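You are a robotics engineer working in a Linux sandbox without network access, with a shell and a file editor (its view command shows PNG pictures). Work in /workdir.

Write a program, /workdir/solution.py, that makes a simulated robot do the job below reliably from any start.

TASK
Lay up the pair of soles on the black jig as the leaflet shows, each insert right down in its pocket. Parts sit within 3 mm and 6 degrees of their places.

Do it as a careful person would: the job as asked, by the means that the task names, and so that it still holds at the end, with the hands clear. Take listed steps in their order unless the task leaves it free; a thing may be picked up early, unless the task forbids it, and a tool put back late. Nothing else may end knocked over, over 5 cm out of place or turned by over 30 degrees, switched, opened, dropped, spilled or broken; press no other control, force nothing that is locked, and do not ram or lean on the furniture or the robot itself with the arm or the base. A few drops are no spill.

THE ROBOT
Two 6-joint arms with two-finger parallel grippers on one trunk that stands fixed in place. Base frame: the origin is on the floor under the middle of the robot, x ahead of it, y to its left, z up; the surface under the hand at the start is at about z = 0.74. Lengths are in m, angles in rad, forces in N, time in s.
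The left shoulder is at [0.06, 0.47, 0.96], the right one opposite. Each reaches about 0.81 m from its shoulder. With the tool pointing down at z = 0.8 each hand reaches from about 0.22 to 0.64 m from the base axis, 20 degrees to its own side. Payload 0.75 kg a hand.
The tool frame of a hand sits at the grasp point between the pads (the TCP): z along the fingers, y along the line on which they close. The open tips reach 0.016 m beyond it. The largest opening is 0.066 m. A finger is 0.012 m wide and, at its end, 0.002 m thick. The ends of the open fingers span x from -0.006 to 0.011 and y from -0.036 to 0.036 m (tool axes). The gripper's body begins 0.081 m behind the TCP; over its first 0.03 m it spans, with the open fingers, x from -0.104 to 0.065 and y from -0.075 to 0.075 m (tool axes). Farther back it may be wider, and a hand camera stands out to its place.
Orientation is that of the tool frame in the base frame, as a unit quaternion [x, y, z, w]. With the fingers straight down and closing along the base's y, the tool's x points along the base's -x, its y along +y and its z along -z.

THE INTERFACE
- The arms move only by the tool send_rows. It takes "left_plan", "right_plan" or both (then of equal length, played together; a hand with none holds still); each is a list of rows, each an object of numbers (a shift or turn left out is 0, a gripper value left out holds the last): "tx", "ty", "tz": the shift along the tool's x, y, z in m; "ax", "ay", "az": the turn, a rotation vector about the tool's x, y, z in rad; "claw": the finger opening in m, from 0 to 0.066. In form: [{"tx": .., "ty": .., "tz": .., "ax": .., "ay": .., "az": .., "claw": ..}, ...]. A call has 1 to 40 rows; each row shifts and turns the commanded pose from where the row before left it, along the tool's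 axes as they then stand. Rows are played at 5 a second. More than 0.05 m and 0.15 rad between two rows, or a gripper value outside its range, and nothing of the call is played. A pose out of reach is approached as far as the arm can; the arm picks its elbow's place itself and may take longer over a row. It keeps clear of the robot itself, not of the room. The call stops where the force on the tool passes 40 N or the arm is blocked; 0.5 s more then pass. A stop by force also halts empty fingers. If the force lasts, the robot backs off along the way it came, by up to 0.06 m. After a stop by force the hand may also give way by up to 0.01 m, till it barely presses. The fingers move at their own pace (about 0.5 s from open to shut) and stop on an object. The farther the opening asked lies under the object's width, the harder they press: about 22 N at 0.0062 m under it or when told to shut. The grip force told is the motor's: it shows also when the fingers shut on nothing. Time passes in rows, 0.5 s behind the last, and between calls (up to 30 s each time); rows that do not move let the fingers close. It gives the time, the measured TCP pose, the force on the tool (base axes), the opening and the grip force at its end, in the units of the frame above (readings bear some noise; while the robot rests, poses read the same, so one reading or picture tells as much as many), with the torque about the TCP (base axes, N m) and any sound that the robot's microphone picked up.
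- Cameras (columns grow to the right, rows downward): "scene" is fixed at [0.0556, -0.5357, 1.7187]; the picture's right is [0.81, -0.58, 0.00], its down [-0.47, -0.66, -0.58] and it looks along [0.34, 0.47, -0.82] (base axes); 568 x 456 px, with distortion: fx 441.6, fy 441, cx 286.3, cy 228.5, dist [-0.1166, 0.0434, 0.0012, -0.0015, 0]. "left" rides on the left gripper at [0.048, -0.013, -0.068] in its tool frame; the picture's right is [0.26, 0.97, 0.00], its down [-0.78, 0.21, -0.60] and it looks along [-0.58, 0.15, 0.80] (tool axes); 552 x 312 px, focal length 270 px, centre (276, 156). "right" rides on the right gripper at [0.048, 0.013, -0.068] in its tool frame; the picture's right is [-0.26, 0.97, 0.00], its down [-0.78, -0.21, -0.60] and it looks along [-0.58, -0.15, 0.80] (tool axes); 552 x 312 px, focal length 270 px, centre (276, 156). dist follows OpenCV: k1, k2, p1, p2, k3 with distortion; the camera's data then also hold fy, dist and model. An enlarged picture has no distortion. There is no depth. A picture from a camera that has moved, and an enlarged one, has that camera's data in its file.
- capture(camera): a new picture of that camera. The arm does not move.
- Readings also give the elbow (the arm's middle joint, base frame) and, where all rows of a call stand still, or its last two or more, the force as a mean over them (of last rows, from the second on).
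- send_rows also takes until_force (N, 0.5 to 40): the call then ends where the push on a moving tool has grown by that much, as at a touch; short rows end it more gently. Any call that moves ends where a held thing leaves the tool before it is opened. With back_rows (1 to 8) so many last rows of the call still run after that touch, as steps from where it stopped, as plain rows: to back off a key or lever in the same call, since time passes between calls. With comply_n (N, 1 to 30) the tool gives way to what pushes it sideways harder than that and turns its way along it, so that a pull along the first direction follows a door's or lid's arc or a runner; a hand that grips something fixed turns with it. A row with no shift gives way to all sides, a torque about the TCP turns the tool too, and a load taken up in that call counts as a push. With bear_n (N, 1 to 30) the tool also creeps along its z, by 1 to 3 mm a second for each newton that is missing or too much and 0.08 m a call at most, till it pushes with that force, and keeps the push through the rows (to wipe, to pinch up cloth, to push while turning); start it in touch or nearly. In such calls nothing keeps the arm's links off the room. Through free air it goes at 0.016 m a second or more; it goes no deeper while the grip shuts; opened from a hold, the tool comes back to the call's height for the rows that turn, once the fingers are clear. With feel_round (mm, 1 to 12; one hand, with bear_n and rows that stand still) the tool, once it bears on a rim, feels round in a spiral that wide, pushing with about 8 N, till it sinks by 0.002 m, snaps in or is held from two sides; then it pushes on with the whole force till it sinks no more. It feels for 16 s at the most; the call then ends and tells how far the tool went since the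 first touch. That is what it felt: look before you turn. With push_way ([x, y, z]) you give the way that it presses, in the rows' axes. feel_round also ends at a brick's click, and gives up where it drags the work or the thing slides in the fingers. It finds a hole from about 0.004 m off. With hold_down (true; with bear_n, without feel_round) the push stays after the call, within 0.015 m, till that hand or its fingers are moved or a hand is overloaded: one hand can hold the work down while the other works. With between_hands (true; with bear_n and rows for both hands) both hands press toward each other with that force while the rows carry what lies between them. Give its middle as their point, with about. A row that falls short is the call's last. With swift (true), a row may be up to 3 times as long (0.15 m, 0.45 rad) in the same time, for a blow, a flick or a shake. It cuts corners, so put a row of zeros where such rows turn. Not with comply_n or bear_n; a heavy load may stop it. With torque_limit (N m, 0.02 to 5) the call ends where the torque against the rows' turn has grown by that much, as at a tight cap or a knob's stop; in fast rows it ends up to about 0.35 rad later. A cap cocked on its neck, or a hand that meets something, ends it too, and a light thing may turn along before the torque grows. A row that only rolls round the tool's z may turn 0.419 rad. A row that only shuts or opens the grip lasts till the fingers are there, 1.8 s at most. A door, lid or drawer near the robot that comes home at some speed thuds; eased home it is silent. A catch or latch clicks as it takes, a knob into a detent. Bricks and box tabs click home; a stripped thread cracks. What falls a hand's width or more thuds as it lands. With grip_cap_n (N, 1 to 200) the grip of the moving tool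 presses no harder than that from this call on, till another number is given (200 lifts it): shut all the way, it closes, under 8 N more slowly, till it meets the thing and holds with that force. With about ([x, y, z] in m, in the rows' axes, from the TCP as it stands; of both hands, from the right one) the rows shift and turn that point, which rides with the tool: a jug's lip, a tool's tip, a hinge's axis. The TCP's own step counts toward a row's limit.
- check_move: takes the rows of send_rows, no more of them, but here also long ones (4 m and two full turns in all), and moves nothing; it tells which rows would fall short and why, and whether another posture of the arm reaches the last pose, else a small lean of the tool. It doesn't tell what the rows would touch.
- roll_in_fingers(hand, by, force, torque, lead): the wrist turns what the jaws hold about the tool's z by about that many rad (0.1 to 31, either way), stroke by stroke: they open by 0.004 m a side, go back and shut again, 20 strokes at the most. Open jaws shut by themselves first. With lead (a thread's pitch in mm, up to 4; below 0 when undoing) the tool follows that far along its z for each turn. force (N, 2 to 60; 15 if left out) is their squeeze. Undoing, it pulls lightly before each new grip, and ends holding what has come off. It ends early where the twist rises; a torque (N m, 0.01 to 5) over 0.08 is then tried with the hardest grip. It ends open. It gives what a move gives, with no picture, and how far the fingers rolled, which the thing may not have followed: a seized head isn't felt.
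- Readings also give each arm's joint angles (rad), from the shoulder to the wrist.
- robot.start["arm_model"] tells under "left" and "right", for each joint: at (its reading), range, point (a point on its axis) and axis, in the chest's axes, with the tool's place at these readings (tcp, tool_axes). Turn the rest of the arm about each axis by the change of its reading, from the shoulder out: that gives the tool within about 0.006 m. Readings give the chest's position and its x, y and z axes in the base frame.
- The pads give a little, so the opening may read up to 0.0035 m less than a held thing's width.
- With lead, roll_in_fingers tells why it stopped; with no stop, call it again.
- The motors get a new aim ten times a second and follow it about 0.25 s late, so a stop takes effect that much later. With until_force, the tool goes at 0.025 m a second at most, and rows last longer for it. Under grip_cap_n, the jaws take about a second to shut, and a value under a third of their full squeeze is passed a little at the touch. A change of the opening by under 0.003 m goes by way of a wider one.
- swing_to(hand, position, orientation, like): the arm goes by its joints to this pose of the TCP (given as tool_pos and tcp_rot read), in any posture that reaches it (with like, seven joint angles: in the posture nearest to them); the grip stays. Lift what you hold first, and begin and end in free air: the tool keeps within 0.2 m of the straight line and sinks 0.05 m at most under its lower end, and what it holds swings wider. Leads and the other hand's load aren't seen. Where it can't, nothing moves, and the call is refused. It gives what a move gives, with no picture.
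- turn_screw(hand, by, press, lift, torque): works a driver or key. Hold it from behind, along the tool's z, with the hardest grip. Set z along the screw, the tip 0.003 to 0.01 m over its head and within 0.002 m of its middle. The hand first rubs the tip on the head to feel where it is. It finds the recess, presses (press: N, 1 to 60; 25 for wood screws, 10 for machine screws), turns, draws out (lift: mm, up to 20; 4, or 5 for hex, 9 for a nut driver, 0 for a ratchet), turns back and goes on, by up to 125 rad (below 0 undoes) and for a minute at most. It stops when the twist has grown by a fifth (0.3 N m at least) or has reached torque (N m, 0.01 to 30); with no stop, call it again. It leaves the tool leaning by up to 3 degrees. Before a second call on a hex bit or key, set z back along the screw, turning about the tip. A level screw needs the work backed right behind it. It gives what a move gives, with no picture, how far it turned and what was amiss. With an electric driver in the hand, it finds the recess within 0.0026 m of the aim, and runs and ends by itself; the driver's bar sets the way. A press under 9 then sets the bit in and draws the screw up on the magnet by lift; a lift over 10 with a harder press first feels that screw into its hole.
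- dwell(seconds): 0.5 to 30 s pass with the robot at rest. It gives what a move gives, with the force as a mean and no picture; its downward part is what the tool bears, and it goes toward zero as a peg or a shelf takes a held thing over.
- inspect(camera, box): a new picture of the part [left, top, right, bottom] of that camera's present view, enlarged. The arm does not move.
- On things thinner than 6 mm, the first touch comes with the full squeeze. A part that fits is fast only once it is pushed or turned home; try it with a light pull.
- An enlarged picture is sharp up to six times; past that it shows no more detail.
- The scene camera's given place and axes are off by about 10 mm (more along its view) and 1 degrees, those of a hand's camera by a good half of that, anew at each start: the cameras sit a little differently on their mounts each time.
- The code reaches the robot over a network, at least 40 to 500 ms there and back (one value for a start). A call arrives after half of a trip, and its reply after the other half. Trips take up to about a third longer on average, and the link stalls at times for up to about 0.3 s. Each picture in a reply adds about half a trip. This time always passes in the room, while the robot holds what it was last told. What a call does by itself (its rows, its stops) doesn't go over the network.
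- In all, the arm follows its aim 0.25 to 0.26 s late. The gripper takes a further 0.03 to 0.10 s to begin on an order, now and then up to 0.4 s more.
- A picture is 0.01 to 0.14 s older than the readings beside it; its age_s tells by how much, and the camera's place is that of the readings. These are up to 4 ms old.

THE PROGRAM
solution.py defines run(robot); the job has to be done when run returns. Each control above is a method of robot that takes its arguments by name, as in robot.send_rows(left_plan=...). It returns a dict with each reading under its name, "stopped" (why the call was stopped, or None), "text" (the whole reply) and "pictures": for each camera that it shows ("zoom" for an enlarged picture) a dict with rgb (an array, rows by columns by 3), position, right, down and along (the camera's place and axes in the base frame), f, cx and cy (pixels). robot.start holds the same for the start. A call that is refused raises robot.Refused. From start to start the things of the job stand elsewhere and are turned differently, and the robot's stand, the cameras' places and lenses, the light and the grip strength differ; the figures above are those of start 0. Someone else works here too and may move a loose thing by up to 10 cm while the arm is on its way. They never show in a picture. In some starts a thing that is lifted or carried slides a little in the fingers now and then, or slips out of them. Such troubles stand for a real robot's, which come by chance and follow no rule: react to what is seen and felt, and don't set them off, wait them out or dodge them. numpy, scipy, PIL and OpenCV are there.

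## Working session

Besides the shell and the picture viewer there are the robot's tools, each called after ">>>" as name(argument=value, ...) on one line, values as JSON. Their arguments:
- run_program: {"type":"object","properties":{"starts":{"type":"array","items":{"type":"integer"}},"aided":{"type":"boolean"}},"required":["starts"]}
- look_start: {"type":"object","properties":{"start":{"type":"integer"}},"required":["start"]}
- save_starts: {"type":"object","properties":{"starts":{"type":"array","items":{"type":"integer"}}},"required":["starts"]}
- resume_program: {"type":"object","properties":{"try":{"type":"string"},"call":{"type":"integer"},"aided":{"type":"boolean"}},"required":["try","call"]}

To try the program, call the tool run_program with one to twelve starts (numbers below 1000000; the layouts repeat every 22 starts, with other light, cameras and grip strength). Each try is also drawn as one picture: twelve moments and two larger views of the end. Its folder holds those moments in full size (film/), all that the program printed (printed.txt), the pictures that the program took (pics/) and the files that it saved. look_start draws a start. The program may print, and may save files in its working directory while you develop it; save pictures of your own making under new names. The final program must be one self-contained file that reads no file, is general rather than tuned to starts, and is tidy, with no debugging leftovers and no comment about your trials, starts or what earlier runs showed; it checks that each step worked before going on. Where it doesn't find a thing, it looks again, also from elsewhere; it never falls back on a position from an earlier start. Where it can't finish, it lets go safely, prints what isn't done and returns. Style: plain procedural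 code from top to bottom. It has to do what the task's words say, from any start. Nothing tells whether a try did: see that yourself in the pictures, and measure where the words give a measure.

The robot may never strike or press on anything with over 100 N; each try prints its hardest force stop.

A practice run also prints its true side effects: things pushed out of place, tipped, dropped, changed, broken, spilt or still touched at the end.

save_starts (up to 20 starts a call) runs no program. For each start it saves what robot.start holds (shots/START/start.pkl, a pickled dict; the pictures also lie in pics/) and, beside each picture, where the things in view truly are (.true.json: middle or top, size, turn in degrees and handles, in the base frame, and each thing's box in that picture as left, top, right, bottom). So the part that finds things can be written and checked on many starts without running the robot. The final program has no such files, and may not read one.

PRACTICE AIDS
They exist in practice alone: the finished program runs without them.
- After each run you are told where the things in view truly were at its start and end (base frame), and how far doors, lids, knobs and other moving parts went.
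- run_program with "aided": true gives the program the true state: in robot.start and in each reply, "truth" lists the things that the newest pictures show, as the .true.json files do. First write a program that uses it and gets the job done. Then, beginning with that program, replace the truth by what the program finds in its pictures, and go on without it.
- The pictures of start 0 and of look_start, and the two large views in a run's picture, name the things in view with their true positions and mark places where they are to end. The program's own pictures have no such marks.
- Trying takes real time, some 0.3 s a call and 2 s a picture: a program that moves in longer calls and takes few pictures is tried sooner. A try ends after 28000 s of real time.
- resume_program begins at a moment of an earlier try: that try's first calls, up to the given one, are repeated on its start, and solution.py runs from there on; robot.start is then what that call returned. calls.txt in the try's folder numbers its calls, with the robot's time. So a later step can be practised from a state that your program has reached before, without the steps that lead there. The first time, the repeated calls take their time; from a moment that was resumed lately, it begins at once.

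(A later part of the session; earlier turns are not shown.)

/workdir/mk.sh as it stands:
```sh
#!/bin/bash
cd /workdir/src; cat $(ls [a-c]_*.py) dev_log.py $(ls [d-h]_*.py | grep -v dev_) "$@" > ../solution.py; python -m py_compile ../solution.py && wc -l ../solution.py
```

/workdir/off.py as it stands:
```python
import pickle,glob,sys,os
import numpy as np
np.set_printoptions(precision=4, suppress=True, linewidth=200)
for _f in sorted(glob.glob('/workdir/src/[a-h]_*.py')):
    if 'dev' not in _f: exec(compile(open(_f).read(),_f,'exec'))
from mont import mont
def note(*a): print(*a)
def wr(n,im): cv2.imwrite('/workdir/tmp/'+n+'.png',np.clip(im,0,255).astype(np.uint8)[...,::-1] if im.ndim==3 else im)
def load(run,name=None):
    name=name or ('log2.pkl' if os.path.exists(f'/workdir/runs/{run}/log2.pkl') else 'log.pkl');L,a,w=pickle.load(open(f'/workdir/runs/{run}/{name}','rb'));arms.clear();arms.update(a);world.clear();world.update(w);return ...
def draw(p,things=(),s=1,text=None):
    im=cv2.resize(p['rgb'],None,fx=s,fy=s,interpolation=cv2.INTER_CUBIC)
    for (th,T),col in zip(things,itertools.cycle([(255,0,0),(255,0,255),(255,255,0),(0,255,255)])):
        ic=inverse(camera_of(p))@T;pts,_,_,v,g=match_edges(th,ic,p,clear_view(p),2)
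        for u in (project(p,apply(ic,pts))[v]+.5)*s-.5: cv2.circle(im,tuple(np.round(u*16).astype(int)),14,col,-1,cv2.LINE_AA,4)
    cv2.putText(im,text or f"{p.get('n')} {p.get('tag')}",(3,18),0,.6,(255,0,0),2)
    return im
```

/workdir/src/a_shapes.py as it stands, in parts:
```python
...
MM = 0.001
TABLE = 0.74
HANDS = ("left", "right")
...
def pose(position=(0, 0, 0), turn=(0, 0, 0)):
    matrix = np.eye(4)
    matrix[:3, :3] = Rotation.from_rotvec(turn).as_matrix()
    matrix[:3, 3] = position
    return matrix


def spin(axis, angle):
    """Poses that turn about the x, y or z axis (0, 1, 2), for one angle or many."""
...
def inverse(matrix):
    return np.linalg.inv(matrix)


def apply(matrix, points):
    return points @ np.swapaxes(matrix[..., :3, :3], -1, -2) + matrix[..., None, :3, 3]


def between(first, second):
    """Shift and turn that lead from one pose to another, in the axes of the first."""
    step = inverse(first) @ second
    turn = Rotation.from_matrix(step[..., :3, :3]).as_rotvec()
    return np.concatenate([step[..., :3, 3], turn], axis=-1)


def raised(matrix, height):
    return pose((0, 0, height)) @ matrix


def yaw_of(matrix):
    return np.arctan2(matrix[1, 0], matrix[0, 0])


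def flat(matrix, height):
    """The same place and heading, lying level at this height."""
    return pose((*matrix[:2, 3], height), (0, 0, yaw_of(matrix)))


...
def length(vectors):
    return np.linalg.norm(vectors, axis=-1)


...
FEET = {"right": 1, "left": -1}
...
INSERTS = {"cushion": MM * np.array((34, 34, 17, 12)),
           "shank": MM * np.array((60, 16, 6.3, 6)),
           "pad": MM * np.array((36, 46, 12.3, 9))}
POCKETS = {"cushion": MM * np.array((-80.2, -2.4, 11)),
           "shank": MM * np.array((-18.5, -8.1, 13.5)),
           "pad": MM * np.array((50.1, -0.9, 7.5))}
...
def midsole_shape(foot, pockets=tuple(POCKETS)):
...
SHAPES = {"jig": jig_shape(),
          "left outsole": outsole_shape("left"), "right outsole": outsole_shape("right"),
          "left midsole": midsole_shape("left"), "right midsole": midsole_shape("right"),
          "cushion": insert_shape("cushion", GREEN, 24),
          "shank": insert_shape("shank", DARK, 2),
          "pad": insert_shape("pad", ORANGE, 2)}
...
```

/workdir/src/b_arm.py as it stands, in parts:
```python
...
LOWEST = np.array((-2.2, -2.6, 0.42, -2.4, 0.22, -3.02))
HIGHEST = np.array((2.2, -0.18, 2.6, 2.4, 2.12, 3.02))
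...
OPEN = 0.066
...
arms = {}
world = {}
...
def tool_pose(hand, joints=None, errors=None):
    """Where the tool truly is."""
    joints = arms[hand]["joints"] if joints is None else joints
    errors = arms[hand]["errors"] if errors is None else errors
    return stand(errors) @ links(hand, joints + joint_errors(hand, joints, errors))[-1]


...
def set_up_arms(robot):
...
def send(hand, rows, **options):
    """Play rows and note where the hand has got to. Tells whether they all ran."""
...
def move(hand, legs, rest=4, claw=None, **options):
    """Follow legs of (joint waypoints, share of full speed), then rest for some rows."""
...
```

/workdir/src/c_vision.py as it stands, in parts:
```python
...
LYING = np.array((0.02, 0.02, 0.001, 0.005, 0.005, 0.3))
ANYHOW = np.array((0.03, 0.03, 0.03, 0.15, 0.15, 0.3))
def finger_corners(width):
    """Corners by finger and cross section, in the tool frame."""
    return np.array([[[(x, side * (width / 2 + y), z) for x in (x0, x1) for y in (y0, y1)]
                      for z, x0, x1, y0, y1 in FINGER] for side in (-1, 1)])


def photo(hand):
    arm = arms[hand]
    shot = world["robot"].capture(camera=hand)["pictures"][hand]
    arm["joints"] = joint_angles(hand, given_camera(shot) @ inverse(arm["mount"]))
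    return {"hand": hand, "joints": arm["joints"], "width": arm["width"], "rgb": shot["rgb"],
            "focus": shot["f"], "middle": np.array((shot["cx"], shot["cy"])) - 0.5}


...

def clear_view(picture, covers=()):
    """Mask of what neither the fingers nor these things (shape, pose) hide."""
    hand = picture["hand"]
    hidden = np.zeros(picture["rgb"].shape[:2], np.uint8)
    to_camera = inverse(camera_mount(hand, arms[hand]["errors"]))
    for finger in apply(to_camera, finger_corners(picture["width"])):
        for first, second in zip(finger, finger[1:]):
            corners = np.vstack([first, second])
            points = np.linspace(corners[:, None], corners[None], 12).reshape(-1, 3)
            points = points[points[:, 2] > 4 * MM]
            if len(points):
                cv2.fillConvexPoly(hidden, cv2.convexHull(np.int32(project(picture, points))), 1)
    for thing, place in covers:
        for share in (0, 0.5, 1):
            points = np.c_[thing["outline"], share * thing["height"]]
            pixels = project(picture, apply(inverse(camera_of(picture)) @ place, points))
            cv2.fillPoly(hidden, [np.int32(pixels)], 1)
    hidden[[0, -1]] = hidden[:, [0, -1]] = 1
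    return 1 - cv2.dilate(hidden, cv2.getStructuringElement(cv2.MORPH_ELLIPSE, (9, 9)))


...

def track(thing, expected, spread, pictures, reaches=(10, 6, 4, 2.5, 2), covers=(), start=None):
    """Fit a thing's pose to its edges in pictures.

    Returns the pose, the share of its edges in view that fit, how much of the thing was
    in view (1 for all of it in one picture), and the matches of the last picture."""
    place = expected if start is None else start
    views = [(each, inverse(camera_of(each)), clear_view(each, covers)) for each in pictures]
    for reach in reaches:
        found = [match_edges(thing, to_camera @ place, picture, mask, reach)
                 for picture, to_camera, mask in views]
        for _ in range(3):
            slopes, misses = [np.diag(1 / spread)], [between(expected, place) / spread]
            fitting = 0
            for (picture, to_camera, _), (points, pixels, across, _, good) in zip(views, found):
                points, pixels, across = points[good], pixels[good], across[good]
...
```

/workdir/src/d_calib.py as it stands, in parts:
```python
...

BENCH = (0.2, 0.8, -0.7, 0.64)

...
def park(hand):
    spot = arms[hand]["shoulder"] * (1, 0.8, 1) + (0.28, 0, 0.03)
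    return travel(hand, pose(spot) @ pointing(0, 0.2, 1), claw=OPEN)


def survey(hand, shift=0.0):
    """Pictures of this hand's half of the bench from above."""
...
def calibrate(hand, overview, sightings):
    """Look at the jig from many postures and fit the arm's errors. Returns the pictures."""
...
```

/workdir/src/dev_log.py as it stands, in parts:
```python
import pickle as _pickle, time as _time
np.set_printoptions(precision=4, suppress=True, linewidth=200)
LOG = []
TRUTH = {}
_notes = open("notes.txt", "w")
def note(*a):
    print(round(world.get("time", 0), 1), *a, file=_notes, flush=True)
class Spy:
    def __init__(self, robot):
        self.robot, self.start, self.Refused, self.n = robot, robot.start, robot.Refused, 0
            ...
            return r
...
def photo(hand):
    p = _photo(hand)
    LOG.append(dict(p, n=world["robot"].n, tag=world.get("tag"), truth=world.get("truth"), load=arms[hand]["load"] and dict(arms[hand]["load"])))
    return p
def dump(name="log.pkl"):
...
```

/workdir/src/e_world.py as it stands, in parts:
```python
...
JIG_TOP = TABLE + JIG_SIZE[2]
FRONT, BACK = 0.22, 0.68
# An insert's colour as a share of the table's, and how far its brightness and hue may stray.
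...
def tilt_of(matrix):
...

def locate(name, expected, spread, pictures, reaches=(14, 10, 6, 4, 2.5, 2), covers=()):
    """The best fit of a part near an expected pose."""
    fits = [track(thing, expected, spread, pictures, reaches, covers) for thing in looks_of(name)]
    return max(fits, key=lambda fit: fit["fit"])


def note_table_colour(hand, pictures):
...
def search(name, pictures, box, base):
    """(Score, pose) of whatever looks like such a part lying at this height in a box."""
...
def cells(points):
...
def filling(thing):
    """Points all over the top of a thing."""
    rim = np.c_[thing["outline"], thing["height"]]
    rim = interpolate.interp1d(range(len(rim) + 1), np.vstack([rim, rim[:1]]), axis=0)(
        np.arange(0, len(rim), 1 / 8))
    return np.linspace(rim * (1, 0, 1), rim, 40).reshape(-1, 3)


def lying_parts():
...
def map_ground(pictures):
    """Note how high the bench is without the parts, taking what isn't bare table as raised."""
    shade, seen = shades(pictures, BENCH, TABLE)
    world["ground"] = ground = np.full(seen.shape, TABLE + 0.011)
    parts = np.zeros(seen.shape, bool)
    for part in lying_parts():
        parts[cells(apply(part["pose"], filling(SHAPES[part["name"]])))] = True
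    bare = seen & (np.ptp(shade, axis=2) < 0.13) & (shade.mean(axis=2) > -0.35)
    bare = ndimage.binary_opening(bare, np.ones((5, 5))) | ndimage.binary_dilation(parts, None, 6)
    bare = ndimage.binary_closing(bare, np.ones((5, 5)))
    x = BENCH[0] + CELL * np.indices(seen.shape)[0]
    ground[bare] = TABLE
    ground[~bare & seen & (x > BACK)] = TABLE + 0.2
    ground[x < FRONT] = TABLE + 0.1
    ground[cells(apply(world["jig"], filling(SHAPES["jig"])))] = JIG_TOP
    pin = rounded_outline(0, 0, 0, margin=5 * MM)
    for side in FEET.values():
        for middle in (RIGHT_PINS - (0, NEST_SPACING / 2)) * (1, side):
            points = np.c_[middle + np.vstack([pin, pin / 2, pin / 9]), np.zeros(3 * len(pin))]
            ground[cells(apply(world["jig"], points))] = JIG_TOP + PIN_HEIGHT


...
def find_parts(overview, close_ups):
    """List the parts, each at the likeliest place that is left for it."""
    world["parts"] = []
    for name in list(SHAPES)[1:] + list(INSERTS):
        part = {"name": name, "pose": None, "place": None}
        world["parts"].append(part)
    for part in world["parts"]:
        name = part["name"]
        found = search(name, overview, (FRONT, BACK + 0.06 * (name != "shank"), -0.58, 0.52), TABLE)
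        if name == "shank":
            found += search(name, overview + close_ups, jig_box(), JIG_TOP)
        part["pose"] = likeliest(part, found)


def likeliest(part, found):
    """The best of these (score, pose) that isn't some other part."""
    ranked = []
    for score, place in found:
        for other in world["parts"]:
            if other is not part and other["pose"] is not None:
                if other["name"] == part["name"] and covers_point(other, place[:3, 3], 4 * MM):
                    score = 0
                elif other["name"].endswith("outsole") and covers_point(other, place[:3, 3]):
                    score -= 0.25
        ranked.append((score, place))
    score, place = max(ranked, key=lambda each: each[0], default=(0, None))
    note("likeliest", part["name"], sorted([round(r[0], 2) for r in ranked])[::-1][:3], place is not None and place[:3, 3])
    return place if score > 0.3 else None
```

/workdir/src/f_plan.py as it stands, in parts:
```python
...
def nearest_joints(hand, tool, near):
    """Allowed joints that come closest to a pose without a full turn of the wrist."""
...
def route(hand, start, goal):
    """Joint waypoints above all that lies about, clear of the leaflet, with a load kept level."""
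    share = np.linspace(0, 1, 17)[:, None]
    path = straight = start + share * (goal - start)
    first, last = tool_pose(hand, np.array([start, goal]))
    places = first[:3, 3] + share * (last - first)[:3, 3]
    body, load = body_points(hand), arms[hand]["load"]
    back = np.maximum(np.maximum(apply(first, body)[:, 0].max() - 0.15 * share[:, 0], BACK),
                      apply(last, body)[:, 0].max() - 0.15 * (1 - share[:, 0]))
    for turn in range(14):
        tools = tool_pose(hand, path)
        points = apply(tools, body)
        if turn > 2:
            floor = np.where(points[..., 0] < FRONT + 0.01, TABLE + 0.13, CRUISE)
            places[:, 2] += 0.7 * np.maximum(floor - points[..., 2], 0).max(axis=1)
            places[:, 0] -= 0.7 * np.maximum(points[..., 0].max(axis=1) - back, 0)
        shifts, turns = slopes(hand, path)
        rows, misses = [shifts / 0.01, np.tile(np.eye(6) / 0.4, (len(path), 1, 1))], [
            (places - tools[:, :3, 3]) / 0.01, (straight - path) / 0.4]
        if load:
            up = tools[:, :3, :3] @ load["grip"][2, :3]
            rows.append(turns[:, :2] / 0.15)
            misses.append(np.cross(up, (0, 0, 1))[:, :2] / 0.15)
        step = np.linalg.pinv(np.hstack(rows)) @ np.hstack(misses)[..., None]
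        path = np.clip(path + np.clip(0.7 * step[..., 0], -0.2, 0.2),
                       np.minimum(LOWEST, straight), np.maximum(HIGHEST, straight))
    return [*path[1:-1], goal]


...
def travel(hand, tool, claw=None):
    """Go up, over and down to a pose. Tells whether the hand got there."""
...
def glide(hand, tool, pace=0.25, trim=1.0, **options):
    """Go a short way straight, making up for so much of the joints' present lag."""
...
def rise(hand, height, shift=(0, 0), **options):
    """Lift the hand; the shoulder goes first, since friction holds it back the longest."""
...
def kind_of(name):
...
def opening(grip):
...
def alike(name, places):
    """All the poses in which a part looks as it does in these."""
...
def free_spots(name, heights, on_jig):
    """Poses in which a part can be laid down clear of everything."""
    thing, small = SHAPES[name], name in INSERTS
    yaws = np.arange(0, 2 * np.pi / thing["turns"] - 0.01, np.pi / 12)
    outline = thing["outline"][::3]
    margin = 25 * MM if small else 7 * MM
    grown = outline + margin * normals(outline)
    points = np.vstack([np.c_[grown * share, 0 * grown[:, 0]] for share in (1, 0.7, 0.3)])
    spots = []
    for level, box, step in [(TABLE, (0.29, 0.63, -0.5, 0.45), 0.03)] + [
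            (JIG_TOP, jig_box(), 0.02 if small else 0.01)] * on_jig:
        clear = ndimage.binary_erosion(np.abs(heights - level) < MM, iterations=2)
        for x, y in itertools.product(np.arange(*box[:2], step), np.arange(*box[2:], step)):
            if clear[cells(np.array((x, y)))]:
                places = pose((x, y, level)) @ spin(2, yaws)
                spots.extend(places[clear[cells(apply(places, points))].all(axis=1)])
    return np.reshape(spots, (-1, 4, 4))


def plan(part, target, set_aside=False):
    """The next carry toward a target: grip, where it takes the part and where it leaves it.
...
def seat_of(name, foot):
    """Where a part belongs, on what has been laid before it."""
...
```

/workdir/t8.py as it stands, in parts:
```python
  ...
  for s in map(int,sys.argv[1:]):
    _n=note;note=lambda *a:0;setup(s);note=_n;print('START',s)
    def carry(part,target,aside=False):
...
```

```bash
cd /workdir; python - <<'E'
s=open('src/f_plan.py').read()
s=s.replace('''        path = np.clip(path + np.clip(0.7 * step[..., 0], -0.2, 0.2),
                       np.minimum(LOWEST, straight), np.maximum(HIGHEST, straight))
''','''        bend = path - straight + np.clip(0.7 * step[..., 0], -0.2, 0.2)
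        bend[[0, -1]] = 0
        bend[:, 3:] = ndimage.gaussian_filter1d(bend[:, 3:], 0.8, axis=0, mode="nearest")
        path = np.clip(straight + bend, np.minimum(LOWEST, straight), np.maximum(HIGHEST, straight))
''')
s=s.replace('''        clear = ndimage.binary_erosion(np.abs(heights - level) < MM, iterations=2)
        for x, y in itertools.product(np.arange(*box[:2], step), np.arange(*box[2:], step)):
            if clear[cells(np.array((x, y)))]:
                places = pose((x, y, level)) @ spin(2, yaws)
                spots.extend(places[clear[cells(apply(places, points))].all(axis=1)])
''','''        bearing = np.abs(heights - level) < MM
        clear = ndimage.binary_erosion(heights < level + MM, iterations=2)
        for x, y in itertools.product(np.arange(*box[:2], step), np.arange(*box[2:], step)):
            if bearing[cells(np.array((x, y)))]:
                places = pose((x, y, level)) @ spin(2, yaws)
                under = cells(apply(places, points))
                spots.extend(places[clear[under].all(axis=1) & (bearing[under].mean(axis=1) > 0.85)])
''')
s=s.replace("points[..., 0] < FRONT + 0.01, TABLE + 0.13","points[..., 0] < FRONT + 0.02, PLATFORM + 0.035")
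open('src/f_plan.py','w').write(s)
s=open('src/e_world.py').read()
s=s.replace("FRONT, BACK = 0.22, 0.68","# The robot's platform ends at FRONT and is so high; tall things stand behind BACK.\nFRONT, PLATFORM, BACK = 0.2, 0.835, 0.68")
s=s.replace("ground[x < FRONT] = TABLE + 0.1","ground[x < FRONT] = PLATFORM").replace("(FRONT, BACK + 0.06","(FRONT + 0.03, BACK + 0.06")
s=s.replace("sorted([round(r[0], 2) for r in ranked])","sorted([round(float(r[0]), 2) for r in ranked])")
open('src/e_world.py','w').write(s)
s=open('src/d_calib.py').read()
s=s.replace("BENCH = (0.2, 0.8,","BENCH = (0.18, 0.8,")
open('src/d_calib.py','w').write(s)
E
sed -i "s/_n=note;note=lambda \*a:0;setup(s);note=_n/_n=note;globals()['note']=lambda *a:0;setup(s);note=_n/" t8.py; python t8.py 0 3 9 10 | grep -v likeliest | paste - - | sed 's/  */ /g' | cut -c1-200
```

```text
START 0	plan shank right cost 5.6 take 0.0 lean 0.42 False [ 0.35 -0.32 0.74] 3.14
 route low 70 high 70 xmax 0.57 tilt 2 step 0.11 roll 2.0 0.3	plan right outsole left cost inf take 0.0 lean 0.15 True [ 0.4821 -0.112 0.752 ] -0.01
 FAIL	plan left outsole left cost 0.0 take 0.0 lean 0.42 True [0.4831 0.008 0.752 ] -0.01
 route low 70 high 70 xmax 0.68 tilt 1 step 0.03 roll 2.3 2.0	plan right midsole right cost 0.3 take 0.0 lean 0.10 True [ 0.4821 -0.112 0.7553] -0.01
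 route low 70 high 71 xmax 0.68 tilt 2 step 0.05 roll 0.0 0.7	plan left midsole right cost 5.1 take 0.0 lean 0.10 False [ 0.53 -0.26 0.74] -0.26
 route low 70 high 70 xmax 0.69 tilt 1 step 0.15 roll 0.1 -2.4	plan left midsole right cost 0.1 take 0.0 lean 0.52 True [0.4831 0.008 0.7553] -0.01
 route low 70 high 70 xmax 0.64 tilt 1 step 0.07 roll -1.7 -1.9	plan cushion right cost 0.0 take 0.0 lean 0.52 True [ 0.4019 -0.1137 0.7663] -0.01
 route low 70 high 70 xmax 0.42 tilt 2 step 0.07 roll -2.6 -1.6	plan cushion left cost 0.0 take 0.0 lean 0.42 True [0.4029 0.0111 0.7663] -0.01
 route low 70 high 70 xmax 0.43 tilt 1 step 0.07 roll 1.0 1.9	plan shank right cost 0.0 take 0.0 lean 0.42 True [ 0.4635 -0.12 0.7688] -0.01
 route low 70 high 71 xmax 0.51 tilt 4 step 0.16 roll 0.3 -2.0	plan shank left cost 0.0 take 0.0 lean 0.42 True [0.4647 0.0162 0.7688] -0.01
 route low 70 high 70 xmax 0.50 tilt 1 step 0.11 roll 0.3 2.1	plan pad right cost 0.0 take 0.0 lean 0.42 True [ 0.5322 -0.1133 0.7628] -0.01
 route low 70 high 71 xmax 0.56 tilt 8 step 0.26 roll 0.8 -2.2	plan pad right cost 0.7 take 0.0 lean 0.52 True [0.5332 0.0084 0.7628] -0.01
 route low 70 high 71 xmax 0.57 tilt 5 step 0.18 roll -0.0 -2.6	START 3
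plan shank left cost 14.6 take 5.0 lean 0.70 False [0.41 0.13 0.74] -1.57	 route low 65 high 86 xmax 0.61 tilt 43 step 0.83 roll 2.5 -1.2
plan right outsole left cost inf take 0.0 lean 0.15 True [ 0.5373 -0.1219 0.752 ] -0.02	 FAIL
plan left outsole left cost 0.3 take 0.0 lean 0.61 True [ 0.5396 -0.002 0.752 ] -0.02	 route low 70 high 70 xmax 0.68 tilt 1 step 0.05 roll 1.8 1.9
plan right midsole right cost 5.5 take 1.8 lean 0.15 True [ 0.5373 -0.1219 0.7553] -0.02	 route low 70 high 71 xmax 0.76 tilt 4 step 0.17 roll 0.1 -2.5
plan left midsole right cost 5.7 take 0.0 lean 0.30 False [ 0.53 -0.26 0.74] -0.26	 route low 70 high 71 xmax 0.65 tilt 5 step 0.21 roll -2.4 0.5
plan left midsole right cost 0.6 take 0.0 lean 0.70 True [ 0.5396 -0.002 0.7553] -0.02	 route low 70 high 70 xmax 0.65 tilt 1 step 0.08 roll -1.4 -1.9
plan cushion right cost 0.3 take 0.2 lean 0.52 True [ 0.457 -0.1227 0.7663] -0.02	 route low 68 high 72 xmax 0.54 tilt 31 step 0.75 roll 2.8 -1.8
plan cushion left cost 0.0 take 0.0 lean 0.42 True [0.4595 0.002 0.7663] -0.02	 route low 70 high 70 xmax 0.49 tilt 1 step 0.09 roll 1.6 2.1
plan shank right cost 0.7 take 0.0 lean 0.30 True [ 0.5186 -0.1297 0.7688] -0.02	 route low 70 high 70 xmax 0.55 tilt 1 step 0.07 roll -1.4 -2.3
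plan shank left cost 0.5 take 0.0 lean 0.61 True [0.5213 0.0065 0.7688] -0.02	 route low 67 high 80 xmax 0.60 tilt 34 step 0.72 roll -1.4 2.0
plan pad right cost 0.0 take 0.0 lean 0.42 True [ 0.5873 -0.1238 0.7628] -0.02	 route low 70 high 70 xmax 0.62 tilt 4 step 0.18 roll 0.2 -2.4
plan pad right cost 1.5 take 0.0 lean 0.70 True [ 0.5897 -0.0021 0.7628] -0.02	 route low 70 high 71 xmax 0.61 tilt 7 step 0.20 roll 0.1 -2.7
START 9	plan shank right cost 7.1 take 0.2 lean 0.15 False [ 0.35 -0.17 0.74] 1.57
 route low 70 high 70 xmax 0.57 tilt 2 step 0.16 roll 0.0 2.5	plan right outsole left cost inf take 0.0 lean 0.15 True [ 0.5304 -0.1096 0.752 ] 0.0
 FAIL	plan left outsole left cost 0.0 take 0.0 lean 0.52 True [0.5304 0.0104 0.752 ] 0.0
 route low 70 high 70 xmax 0.64 tilt 1 step 0.05 roll 1.8 1.9	plan right midsole right cost 2.2 take 0.0 lean 0.10 True [ 0.5304 -0.1096 0.7553] 0.0
 route low 70 high 70 xmax 0.69 tilt 3 step 0.12 roll 2.5 0.7	plan left midsole right cost 6.1 take 0.0 lean 0.30 False [ 0.53 -0.26 0.74] -0.26
 route low 70 high 72 xmax 0.71 tilt 6 step 0.23 roll -2.5 0.6	plan left midsole right cost 0.7 take 0.0 lean 0.70 True [0.5304 0.0104 0.7553] 0.0
 route low 70 high 70 xmax 0.64 tilt 1 step 0.08 roll -1.3 -1.8	plan cushion right cost 0.0 take 0.0 lean 0.42 True [ 0.4502 -0.112 0.7663] 0.0
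 route low 70 high 70 xmax 0.48 tilt 1 step 0.05 roll -2.7 -2.0	plan cushion left cost 0.0 take 0.0 lean 0.42 True [0.4502 0.0128 0.7663] 0.0
 route low 70 high 70 xmax 0.48 tilt 1 step 0.08 roll 1.3 1.9	plan shank right cost 0.0 take 0.0 lean 0.42 True [ 0.5119 -0.1177 0.7688] 0.0
 route low 70 high 70 xmax 0.54 tilt 2 step 0.10 roll -0.5 -2.1	plan shank left cost 2.1 take 1.3 lean 0.52 True [0.5119 0.0185 0.7688] 0.0
 route low 68 high 100 xmax 0.54 tilt 21 step 0.81 roll -1.8 2.0	plan pad right cost 0.0 take 0.0 lean 0.42 True [ 0.5805 -0.1105 0.7628] 0.0
 route low 70 high 71 xmax 0.61 tilt 5 step 0.20 roll 0.5 -2.3	plan pad right cost 2.4 take 0.0 lean 0.70 True [0.5805 0.0113 0.7628] 0.0
 route low 70 high 70 xmax 0.63 tilt 3 step 0.15 roll 0.9 2.6	START 10
plan shank left cost 5.3 take 0.0 lean 0.42 False [0.32 0.19 0.74] -2.62	 route low 70 high 70 xmax 0.51 tilt 3 step 0.12 roll -2.7 -0.9
plan shank right cost 5.2 take 0.0 lean 0.42 False [ 0.29 -0.26 0.74] -1.57	 route low 70 high 70 xmax 0.47 tilt 4 step 0.13 roll 1.3 -0.5
plan right outsole left cost inf take 0.1 lean 0.15 True [ 0.4726 -0.1113 0.752 ] -0.0	 FAIL
plan left outsole left cost 0.0 take 0.0 lean 0.42 True [0.4731 0.0087 0.752 ] -0.0	 route low 70 high 70 xmax 0.59 tilt 1 step 0.05 roll 2.0 1.9
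plan right midsole right cost 0.1 take 0.0 lean 0.30 True [ 0.4726 -0.1113 0.7553] -0.0	 route low 70 high 70 xmax 0.59 tilt 1 step 0.08 roll -0.1 0.7
plan left midsole right cost 1.0 take 1.0 lean 0.42 True [0.4731 0.0087 0.7553] -0.0	 route low 70 high 70 xmax 0.62 tilt 2 step 0.08 roll -2.2 -2.0
plan cushion right cost 0.0 take 0.0 lean 0.42 True [ 0.3924 -0.1134 0.7663] -0.0	 route low 69 high 71 xmax 0.47 tilt 21 step 0.55 roll 2.6 -1.8
plan cushion left cost 0.0 take 0.0 lean 0.42 True [0.3929 0.0114 0.7663] -0.0	 route low 70 high 70 xmax 0.42 tilt 1 step 0.07 roll 1.3 1.8
plan shank right cost 0.0 take 0.0 lean 0.42 True [ 0.4541 -0.1193 0.7688] -0.0	 route low 70 high 70 xmax 0.48 tilt 2 step 0.10 roll -0.5 -2.0
plan shank left cost 0.0 take 0.0 lean 0.42 True [0.4546 0.0169 0.7688] -0.0	 route low 70 high 71 xmax 0.50 tilt 9 step 0.27 roll -0.9 2.0
plan pad right cost 0.0 take 0.0 lean 0.42 True [ 0.5227 -0.1124 0.7628] -0.0	 route low 70 high 71 xmax 0.55 tilt 10 step 0.31 roll 1.0 -2.1
plan pad right cost 0.6 take 0.0 lean 0.52 True [0.5232 0.0094 0.7628] -0.0	 route low 70 high 71 xmax 0.56 tilt 8 step 0.28 roll 0.6 -2.6
```

```bash
cd /workdir; sed -i 's/return np.linspace(rim \* (1, 0, 1), rim, 40).reshape(-1, 3)/count = int(np.abs(rim[:, 1]).max() \/ MM)\n    return np.linspace(rim * (1, 0, 1), rim, count).reshape(-1, 3)/' src/e_world.py
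cat > src/g_handle.py <<'E'
# ---------------------------------------------------------------- taking and laying parts

# How far over its seat a part's underside first meets the pins or the rim of its recess.
ENTRY = {"outsole": 10 * MM, "midsole": 13 * MM, "cushion": 11.2 * MM,
         "shank": 6.4 * MM, "pad": 8.6 * MM}
# How high the pins' foot or the rim lies over the seat where the fingers come down.
LEDGE = {"outsole": 0, "midsole": 10.6 * MM, "cushion": 10.6 * MM,
         "shank": 5.2 * MM, "pad": 7.9 * MM}
HELD = np.array((0.005, 0.005, 0.002, 0.03, 0.1, 0.1))
SETTLED = np.array((0.003, 0.003, 0.0015, 0.006, 0.006, 0.02))


def aside(hand, tool, distance):
    """A level shift across the fingers, toward the hand's shoulder."""
    across = tool[:2, 1] / length(tool[:2, 1])
    return distance * across * np.sign(across @ (arms[hand]["shoulder"] - tool[:3, 3])[:2])


def look_at(part, pictures, expected):
    """Where a part lies, seen from close by, or None."""
    name = part["name"]
    fit = locate(name, expected, ANYHOW, pictures)
    if fit["fit"] > 0.4 and tilt_of(fit["pose"]) < 0.1:
        level = locate(name, flat(fit["pose"], fit["pose"][2, 3]), LYING * (1, 1, 5, 0.2, 0.2, 1),
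                       pictures, (4, 2.5, 2))
        fit = level if level["fit"] > fit["fit"] - 0.05 else fit
    note("  look", name, len(pictures), f"fit {fit['fit']:.2f} seen {fit['seen']:.2f}", between(expected, fit["pose"]) * 1000)
    return fit["pose"] if fit["fit"] > 0.55 and fit["seen"] > 0.25 else None


def take(part, grip, place):
    """Look at a part, grip it and lift it. Tells whether the hand holds it."""
    hand, arm = grip["hand"], arms[grip["hand"]]
    tool = place @ grip["tool"]
    if not travel(hand, pose((*aside(hand, tool, 0.03), 0.085)) @ tool, OPEN):
        return False
    world["tag"] = "take far"
    pictures = [photo(hand)]
    seen = look_at(part, pictures, place)
    if seen is None:
        return look_for(part, hand, pictures) and False
    part["pose"] = seen
    glide(hand, raised(flat_like(seen, place) @ grip["tool"], 0.04), 0.5, trim=0)
    world["tag"] = "take near"
    pictures.append(photo(hand))
    seen = look_at(part, pictures, seen)
    if seen is None:
        return look_for(part, hand, pictures[1:]) and False
    part["pose"], tool = seen, seen @ grip["tool"]
    glide(hand, raised(tool, 0.016), claw=opening(grip))
    glide(hand, raised(tool, 0.005), 0.2)
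    glide(hand, tool, 0.15)
    miss = tool_pose(hand)[:3, 3] - tool[:3, 3]
    if miss[2] > 1.2 * MM:
        glide(hand, tool, 0.15)
        miss = tool_pose(hand)[:3, 3] - tool[:3, 3]
    if length(miss) > 3 * MM:
        note("  blocked", miss * 1000)
        rise(hand, 0.04)
        return False
    send(hand, [{"claw": 0.0}, {"tx": 0.0}])
    arm["load"] = {"name": part["name"], "grip": inverse(seen) @ tool_pose(hand),
                   "width": grip["width"]}
    note("  gripped", miss * 1000, f"width {arm['width']*1000:.1f} of {grip['width']*1000:.1f}")
    if holds(hand):
        rise(hand, 0.03)
    return holds(hand) or let_go(hand)


def flat_like(seen, place):
    """The place moved to where a part was seen, keeping its height and slope."""
    turn = spin(2, yaw_of(seen) - yaw_of(place))
    return pose((*seen[:2, 3], place[2, 3])) @ turn @ pose(-place[:3, 3]) @ place


def holds(hand):
    return abs(arms[hand]["width"] - arms[hand]["load"]["width"] + 2 * MM) < 5 * MM


def let_go(hand, shift=(0, 0)):
    """Open the fingers a little and draw the hand up."""
    arm = arms[hand]
    send(hand, [{"claw": float(min(arm["load"]["width"] + 10 * MM, OPEN))}, {"tx": 0.0}])
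    arm["load"] = None
    rise(hand, 0.035)
    return False


def weigh_grip(hand, picture):
    """Measure how the part sits in the fingers."""
    load = arms[hand]["load"]
    tool = tool_pose(hand, picture["joints"])
    expected = tool @ inverse(load["grip"])
    fit = locate(load["name"], expected, HELD, [picture], (20, 14, 10, 6, 4, 2.5, 2))
    note("  held", f"fit {fit['fit']:.2f} seen {fit['seen']:.2f}", between(expected, fit["pose"]) * 1000)
    if fit["fit"] > 0.5:
        load["grip"] = inverse(fit["pose"]) @ tool
    return fit["fit"] > 0.5


def held_pose(hand, joints=None):
    return tool_pose(hand, joints) @ inverse(arms[hand]["load"]["grip"])


def lay_down(part, hand, spot):
    """Carry the part to a free spot and leave it there."""
    load = arms[hand]["load"]
    travel(hand, raised(spot, 0.035) @ load["grip"])
    if not holds(hand):
        return let_go(hand)
    world["tag"] = "lay"
    weigh_grip(hand, photo(hand))
    for height in (0.014, 0.004, -0.001):
        glide(hand, raised(spot, height) @ load["grip"], 0.2)
    part["pose"] = flat(held_pose(hand), spot[2, 3])
    let_go(hand)
    return True


def open_pockets(foot):
    filled = [part["name"] for part in world["parts"] if part["place"] == foot]
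    return [kind for kind in POCKETS if kind not in filled]


def seat_seen(name, foot, pictures):
    """Where a part belongs, measured in pictures of what lies under it."""
    base, offset = seat_of(name, foot)
    thing, expected = (SHAPES[base["name"]], base["pose"]) if base else (SHAPES["jig"], world["jig"])
    if name in INSERTS:
        thing = midsole_shape(foot, open_pockets(foot))
    fit = track(thing, expected, SETTLED, pictures, (8, 5, 3, 2))
    note("  seat", f"fit {fit['fit']:.2f} seen {fit['seen']:.2f}", between(expected @ offset, fit["pose"] @ offset) * 1000)
    if base and fit["fit"] > 0.6:
        base["pose"] = fit["pose"]
    return (fit["pose"] if fit["fit"] > 0.5 else expected) @ offset


def nearest_alike(name, place, near):
    """Of the poses in which a part looks as it does in this one, the nearest to another."""
    if name == "cushion":
        return place @ spin(2, yaw_of(inverse(place) @ near))
    options = alike(name, place)
    return options[length(between(near, options)[:, 3:]).argmin()]


def insert(part, hand, foot, seat):
    """Carry the part over its seat, line it up by sight, lower it in and let go."""
    name, kind, load = part["name"], kind_of(part["name"]), arms[hand]["load"]
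    tool, pictures = raised(seat, ENTRY[kind]) @ load["grip"], []
    travel(hand, pose((*aside(hand, tool, 0.04 if name in INSERTS else 0.06), 0.05)) @ tool)
    for height in (0.025, 0.012):
        if not holds(hand):
            return let_go(hand)
        world["tag"] = "insert"
        pictures.append(photo(hand))
        weigh_grip(hand, pictures[-1])
        pictures[-1]["covers"] = [(SHAPES[name], held_pose(hand))]
        seat = nearest_alike(name, seat_seen(name, foot, pictures), seat)
        glide(hand, raised(seat, ENTRY[kind] + height) @ load["grip"], 0.3, trim=height < 0.02)
    tips = apply(load["grip"], finger_corners(arms[hand]["width"])[:, 0])[..., 2].min()
    depth = max(LEDGE[kind] - tips, 0)
    for attempt in range(4):
        for height in (0.006, 0.0025):
            glide(hand, raised(seat, ENTRY[kind] + height) @ load["grip"], 0.15)
        note("  over", between(seat, held_pose(hand)) * 1000)
        glide(hand, raised(seat, ENTRY[kind] - 0.001) @ load["grip"], 0.1)
        note("  entry", between(seat, held_pose(hand)) * 1000)
        for _ in range(2):
            glide(hand, raised(seat, depth - 0.0005) @ load["grip"], 0.1)
            off = between(seat, held_pose(hand))
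            note("  in", off * 1000, f"depth {depth*1000:.1f} tips {tips*1000:.1f}")
            if off[2] < depth + 1.0 * MM:
                break
        if off[2] < depth + 1.5 * MM or attempt == 3:
            break
        rise(hand, 0.022)
        glide(hand, raised(seat, ENTRY[kind] + 0.012) @ load["grip"], 0.2, trim=0)
    part["pose"] = seat
    let_go(hand)
    return True


def look_for(part, hand, pictures):
    x, y = part["pose"][:2, 3]
    part["pose"] = likeliest(part, search(part["name"], pictures, (x - 0.13, x + 0.13, y - 0.13, y + 0.13), TABLE))
    return part["pose"] is not None


E
python - <<'E'
s=open('/workdir/src/c_vision.py').read()
s=s.replace("def clear_view(picture, covers=()):\n    \"\"\"Mask of what neither the fingers nor these things (shape, pose) hide.\"\"\"","def clear_view(picture):\n    \"\"\"Mask of what neither the fingers nor what they hold hide.\"\"\"")
s=s.replace("for thing, place in covers:","for thing, place in picture.get(\"covers\", ()):")
s=s.replace(", covers=(), start=None):","):").replace("place = expected if start is None else start","place = expected").replace("clear_view(each, covers)","clear_view(each)")
open('/workdir/src/c_vision.py','w').write(s)
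s=open('/workdir/src/e_world.py').read()
s=s.replace(", covers=()):","):").replace("pictures, reaches, covers)","pictures, reaches)")
open('/workdir/src/e_world.py','w').write(s)
s=open('/workdir/src/dev_log.py').read()
s=s.replace('''    LOG.append(dict(p, n=world["robot"].n, tag=world.get("tag"), truth=world.get("truth"), load=arms[hand]["load"] and dict(arms[hand]["load"])))''','''    p.update(n=world["robot"].n, tag=world.get("tag"), truth=world.get("truth"), load=arms[hand]["load"] and dict(arms[hand]["load"]), parts=[dict(q) for q in world.get("parts", [])])
    LOG.append(p)''')
s+='''def checkpoint(label):
    note("CHECKPOINT", world["robot"].n, label)
    _pickle.dump((arms, {k: v for k, v in world.items() if k != "robot"}), open(f"state{world['robot'].n}.pkl", "wb"))
def restore(robot, path):
    a, w = _pickle.load(open(path, "rb")); arms.update(a); world.update(w); world["robot"] = robot
    robot.n = int(path.split("state")[-1][:-4])
def truth_of(part):
    names = {"cushion": "heel cushion", "shank": "arch shank", "pad": "forefoot pad"}
    name = names.get(part["name"]) or part["name"].replace(" ", "-foot ")
    T = [t for t in world.get("truth") or [] if t["name"] == name]
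    if not T: return None
    t = min(T, key=lambda t: length(np.subtract(t["centre"][:2], part["pose"][:2, 3])))
    return {k: t.get(k) for k in ("centre", "yaw", "tilt", "foot_top_z")}


'''
open('/workdir/src/dev_log.py','w').write(s)
E
cat > src/x3.py <<'E'
def get_ready(robot):
    set_up_arms(robot)
    for hand in HANDS: park(hand)
    overview, close_ups, sightings = [], [], []
    for hand in HANDS:
        world["tag"] = "survey"
        pictures = survey(hand)
        world["tag"] = "jig"
        close_ups += calibrate(hand, pictures, sightings)
        note_table_colour(hand, pictures)
        overview += pictures
        park(hand)
    find_parts(overview, close_ups)
    map_ground(overview)


def carry(part, foot, set_aside=False):
    for attempt in range(6):
        if part["pose"] is None: return False
        base, offset = seat_of(part["name"], foot) if not set_aside else (None, pose((-0.02, -0.06 * FEET[foot], 0.03)))
        step = plan(part, (base["pose"] if base else world["jig"]) @ offset, set_aside)
        if not step: return False
        grip, start, end, last = step
        hand = grip["hand"]
        for other in HANDS:
            if other != hand and world.get("busy") == other: park(other)
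        world["busy"] = hand
        if not take(part, grip, start): continue
        done = insert(part, hand, foot, end) if last else lay_down(part, hand, end)
        if done and (last or set_aside):
            world["tag"] = "check"
            pictures = [photo(hand)]
            tool = tool_pose(hand)
            move(hand, [([nearest_joints(hand, pose((*aside(hand, tool, 0.04), 0.04)) @ tool, arms[hand]["joints"])], 0.6)], claw=OPEN, rest=2)
            pictures.append(photo(hand))
            seen = look_at(part, pictures, part["pose"])
            if seen is not None: part["pose"] = seen
            note("RESULT", part["name"], foot, truth_of(part))
            return True


def run(robot):
    robot = Spy(robot)
    try:
        get_ready(robot)
        checkpoint("ready")
        for part in lying_parts():
            if part["name"] == "shank" and part["pose"][2, 3] > TABLE + 0.008:
                carry(part, "left" if part["pose"][1, 3] > -0.05 else "right", True)
        for kind in TIP_HEIGHT:
            for foot, side in FEET.items():
                checkpoint(foot + " " + kind)
                options = [p for p in lying_parts() if p["name"] in (kind, f"{foot} {kind}") and not p["place"]]
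                part = min(options, key=lambda p: p["pose"][1, 3] * side)
                if not carry(part, foot): return
                part["place"] = foot
        park(world["busy"])
    finally:
        dump()
E
python t8.py 0 3 9 | grep -A3 "right outsole.*cost"| cut -c1-200; ./mk.sh x3.py
```

```text
plan right outsole left cost 5.5 take 0.0 lean 0.52 False [0.4526 0.008  0.752 ] 1.57
     route low 70 high 74 xmax 0.64 tilt 12 step 0.34 roll 1.0 -2.0
plan right outsole right cost 0.0 take 0.0 lean 0.42 True [ 0.4821 -0.112   0.752 ] -0.01
     route low 70 high 80 xmax 0.60 tilt 25 step 0.55 roll 2.2 -1.9
plan left outsole left cost 0.0 take 0.0 lean 0.42 True [0.4831 0.008  0.752 ] -0.01
     route low 70 high 70 xmax 0.68 tilt 1 step 0.03 roll 2.3 2.0
--
plan right outsole left cost 12.9 take 0.0 lean 0.42 False [0.5  0.34 0.74] 1.57
     route low 70 high 71 xmax 0.69 tilt 1 step 0.07 roll 0.0 1.0
plan right outsole left cost 6.9 take 0.0 lean 0.70 False [ 0.4984 -0.0319  0.752 ] 1.83
     route low 70 high 71 xmax 0.59 tilt 3 step 0.10 roll -1.0 -2.2
plan right outsole right cost 0.1 take 0.0 lean 0.52 True [ 0.5373 -0.1219  0.752 ] -0.02
     route low 67 high 88 xmax 0.65 tilt 35 step 0.69 roll 1.7 -2.0
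plan left outsole left cost 0.3 take 0.0 lean 0.61 True [ 0.5396 -0.002   0.752 ] -0.02
     route low 70 high 70 xmax 0.68 tilt 1 step 0.05 roll 1.8 1.9
--
plan right outsole left cost 5.9 take 0.0 lean 0.70 False [ 0.4904 -0.0196  0.752 ] 1.83
     route low 70 high 71 xmax 0.64 tilt 3 step 0.09 roll -1.3 -2.2
plan right outsole right cost 0.0 take 0.0 lean 0.52 True [ 0.5304 -0.1096  0.752 ] 0.0
     route low 66 high 90 xmax 0.64 tilt 34 step 0.72 roll 1.8 -1.9
plan left outsole left cost 0.0 take 0.0 lean 0.52 True [0.5304 0.0104 0.752 ] 0.0
     route low 70 high 70 xmax 0.64 tilt 1 step 0.05 roll 1.8 1.9
1331 ../solution.py
```

>>> run_program(starts=[0], aided=true)

```text
start 0: the program ran to its end; ended at 668 s after 368 calls; force stops 0; side effects: none; picture: runs/013_start0/film.png
truly, at the start (base frame, m): left-foot outsole middle [0.561, 0.161, 0.749], turned -1.0 degrees; left-foot midsole middle [0.531, -0.276, 0.752], turned -165.0 degrees; heel cushion middle [0.321, 0.274, 0.746], turned -67.0 degrees; arch shank middle [0.49, -0.068, 0.755], turned 89.0 degrees; forefoot pad middle [0.372, -0.249, 0.744], turned -166.0 degrees; right-foot outsole middle [0.518, 0.391, 0.749], turned -86.0 degrees; right-foot midsole middle [0.571, -0.419, 0.752], turned 7.0 degrees; heel cushion middle [0.359, 0.118, 0.746], turned 68.0 degrees; arch shank middle [0.272, 0.129, 0.743], turned 101.0 degrees; forefoot pad middle [0.282, -0.259, 0.744], turned -33.0 degrees; shank rest middle [0.298, 0.01, 0.745], turned -90.0 degrees
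truly, at the end (base frame, m): left-foot outsole middle [0.481, 0.01, 0.761], turned -1.0 degrees; left-foot midsole middle [0.481, 0.01, 0.768], turned -1.0 degrees; heel cushion middle [0.401, 0.014, 0.773], turned -133.0 degrees; arch shank middle [0.496, -0.064, 0.755], turned 88.0 degrees; forefoot pad middle [0.372, -0.249, 0.744], turned -166.0 degrees; right-foot outsole middle [0.486, -0.11, 0.766], turned 0.0 degrees; right-foot midsole middle [0.486, -0.11, 0.772], turned 0.0 degrees; heel cushion middle [0.405, -0.113, 0.775], turned 70.0 degrees; arch shank middle [0.272, 0.129, 0.743], turned 101.0 degrees; forefoot pad middle [0.282, -0.259, 0.744], turned -33.0 degrees; shank rest middle [0.298, 0.01, 0.745], turned -90.0 degrees; shank rest middle [0.298, -0.11, 0.745], turned -90.0 degrees; leaflet middle [0.802, 0.003, 0.873], turned -87.0 degrees
```

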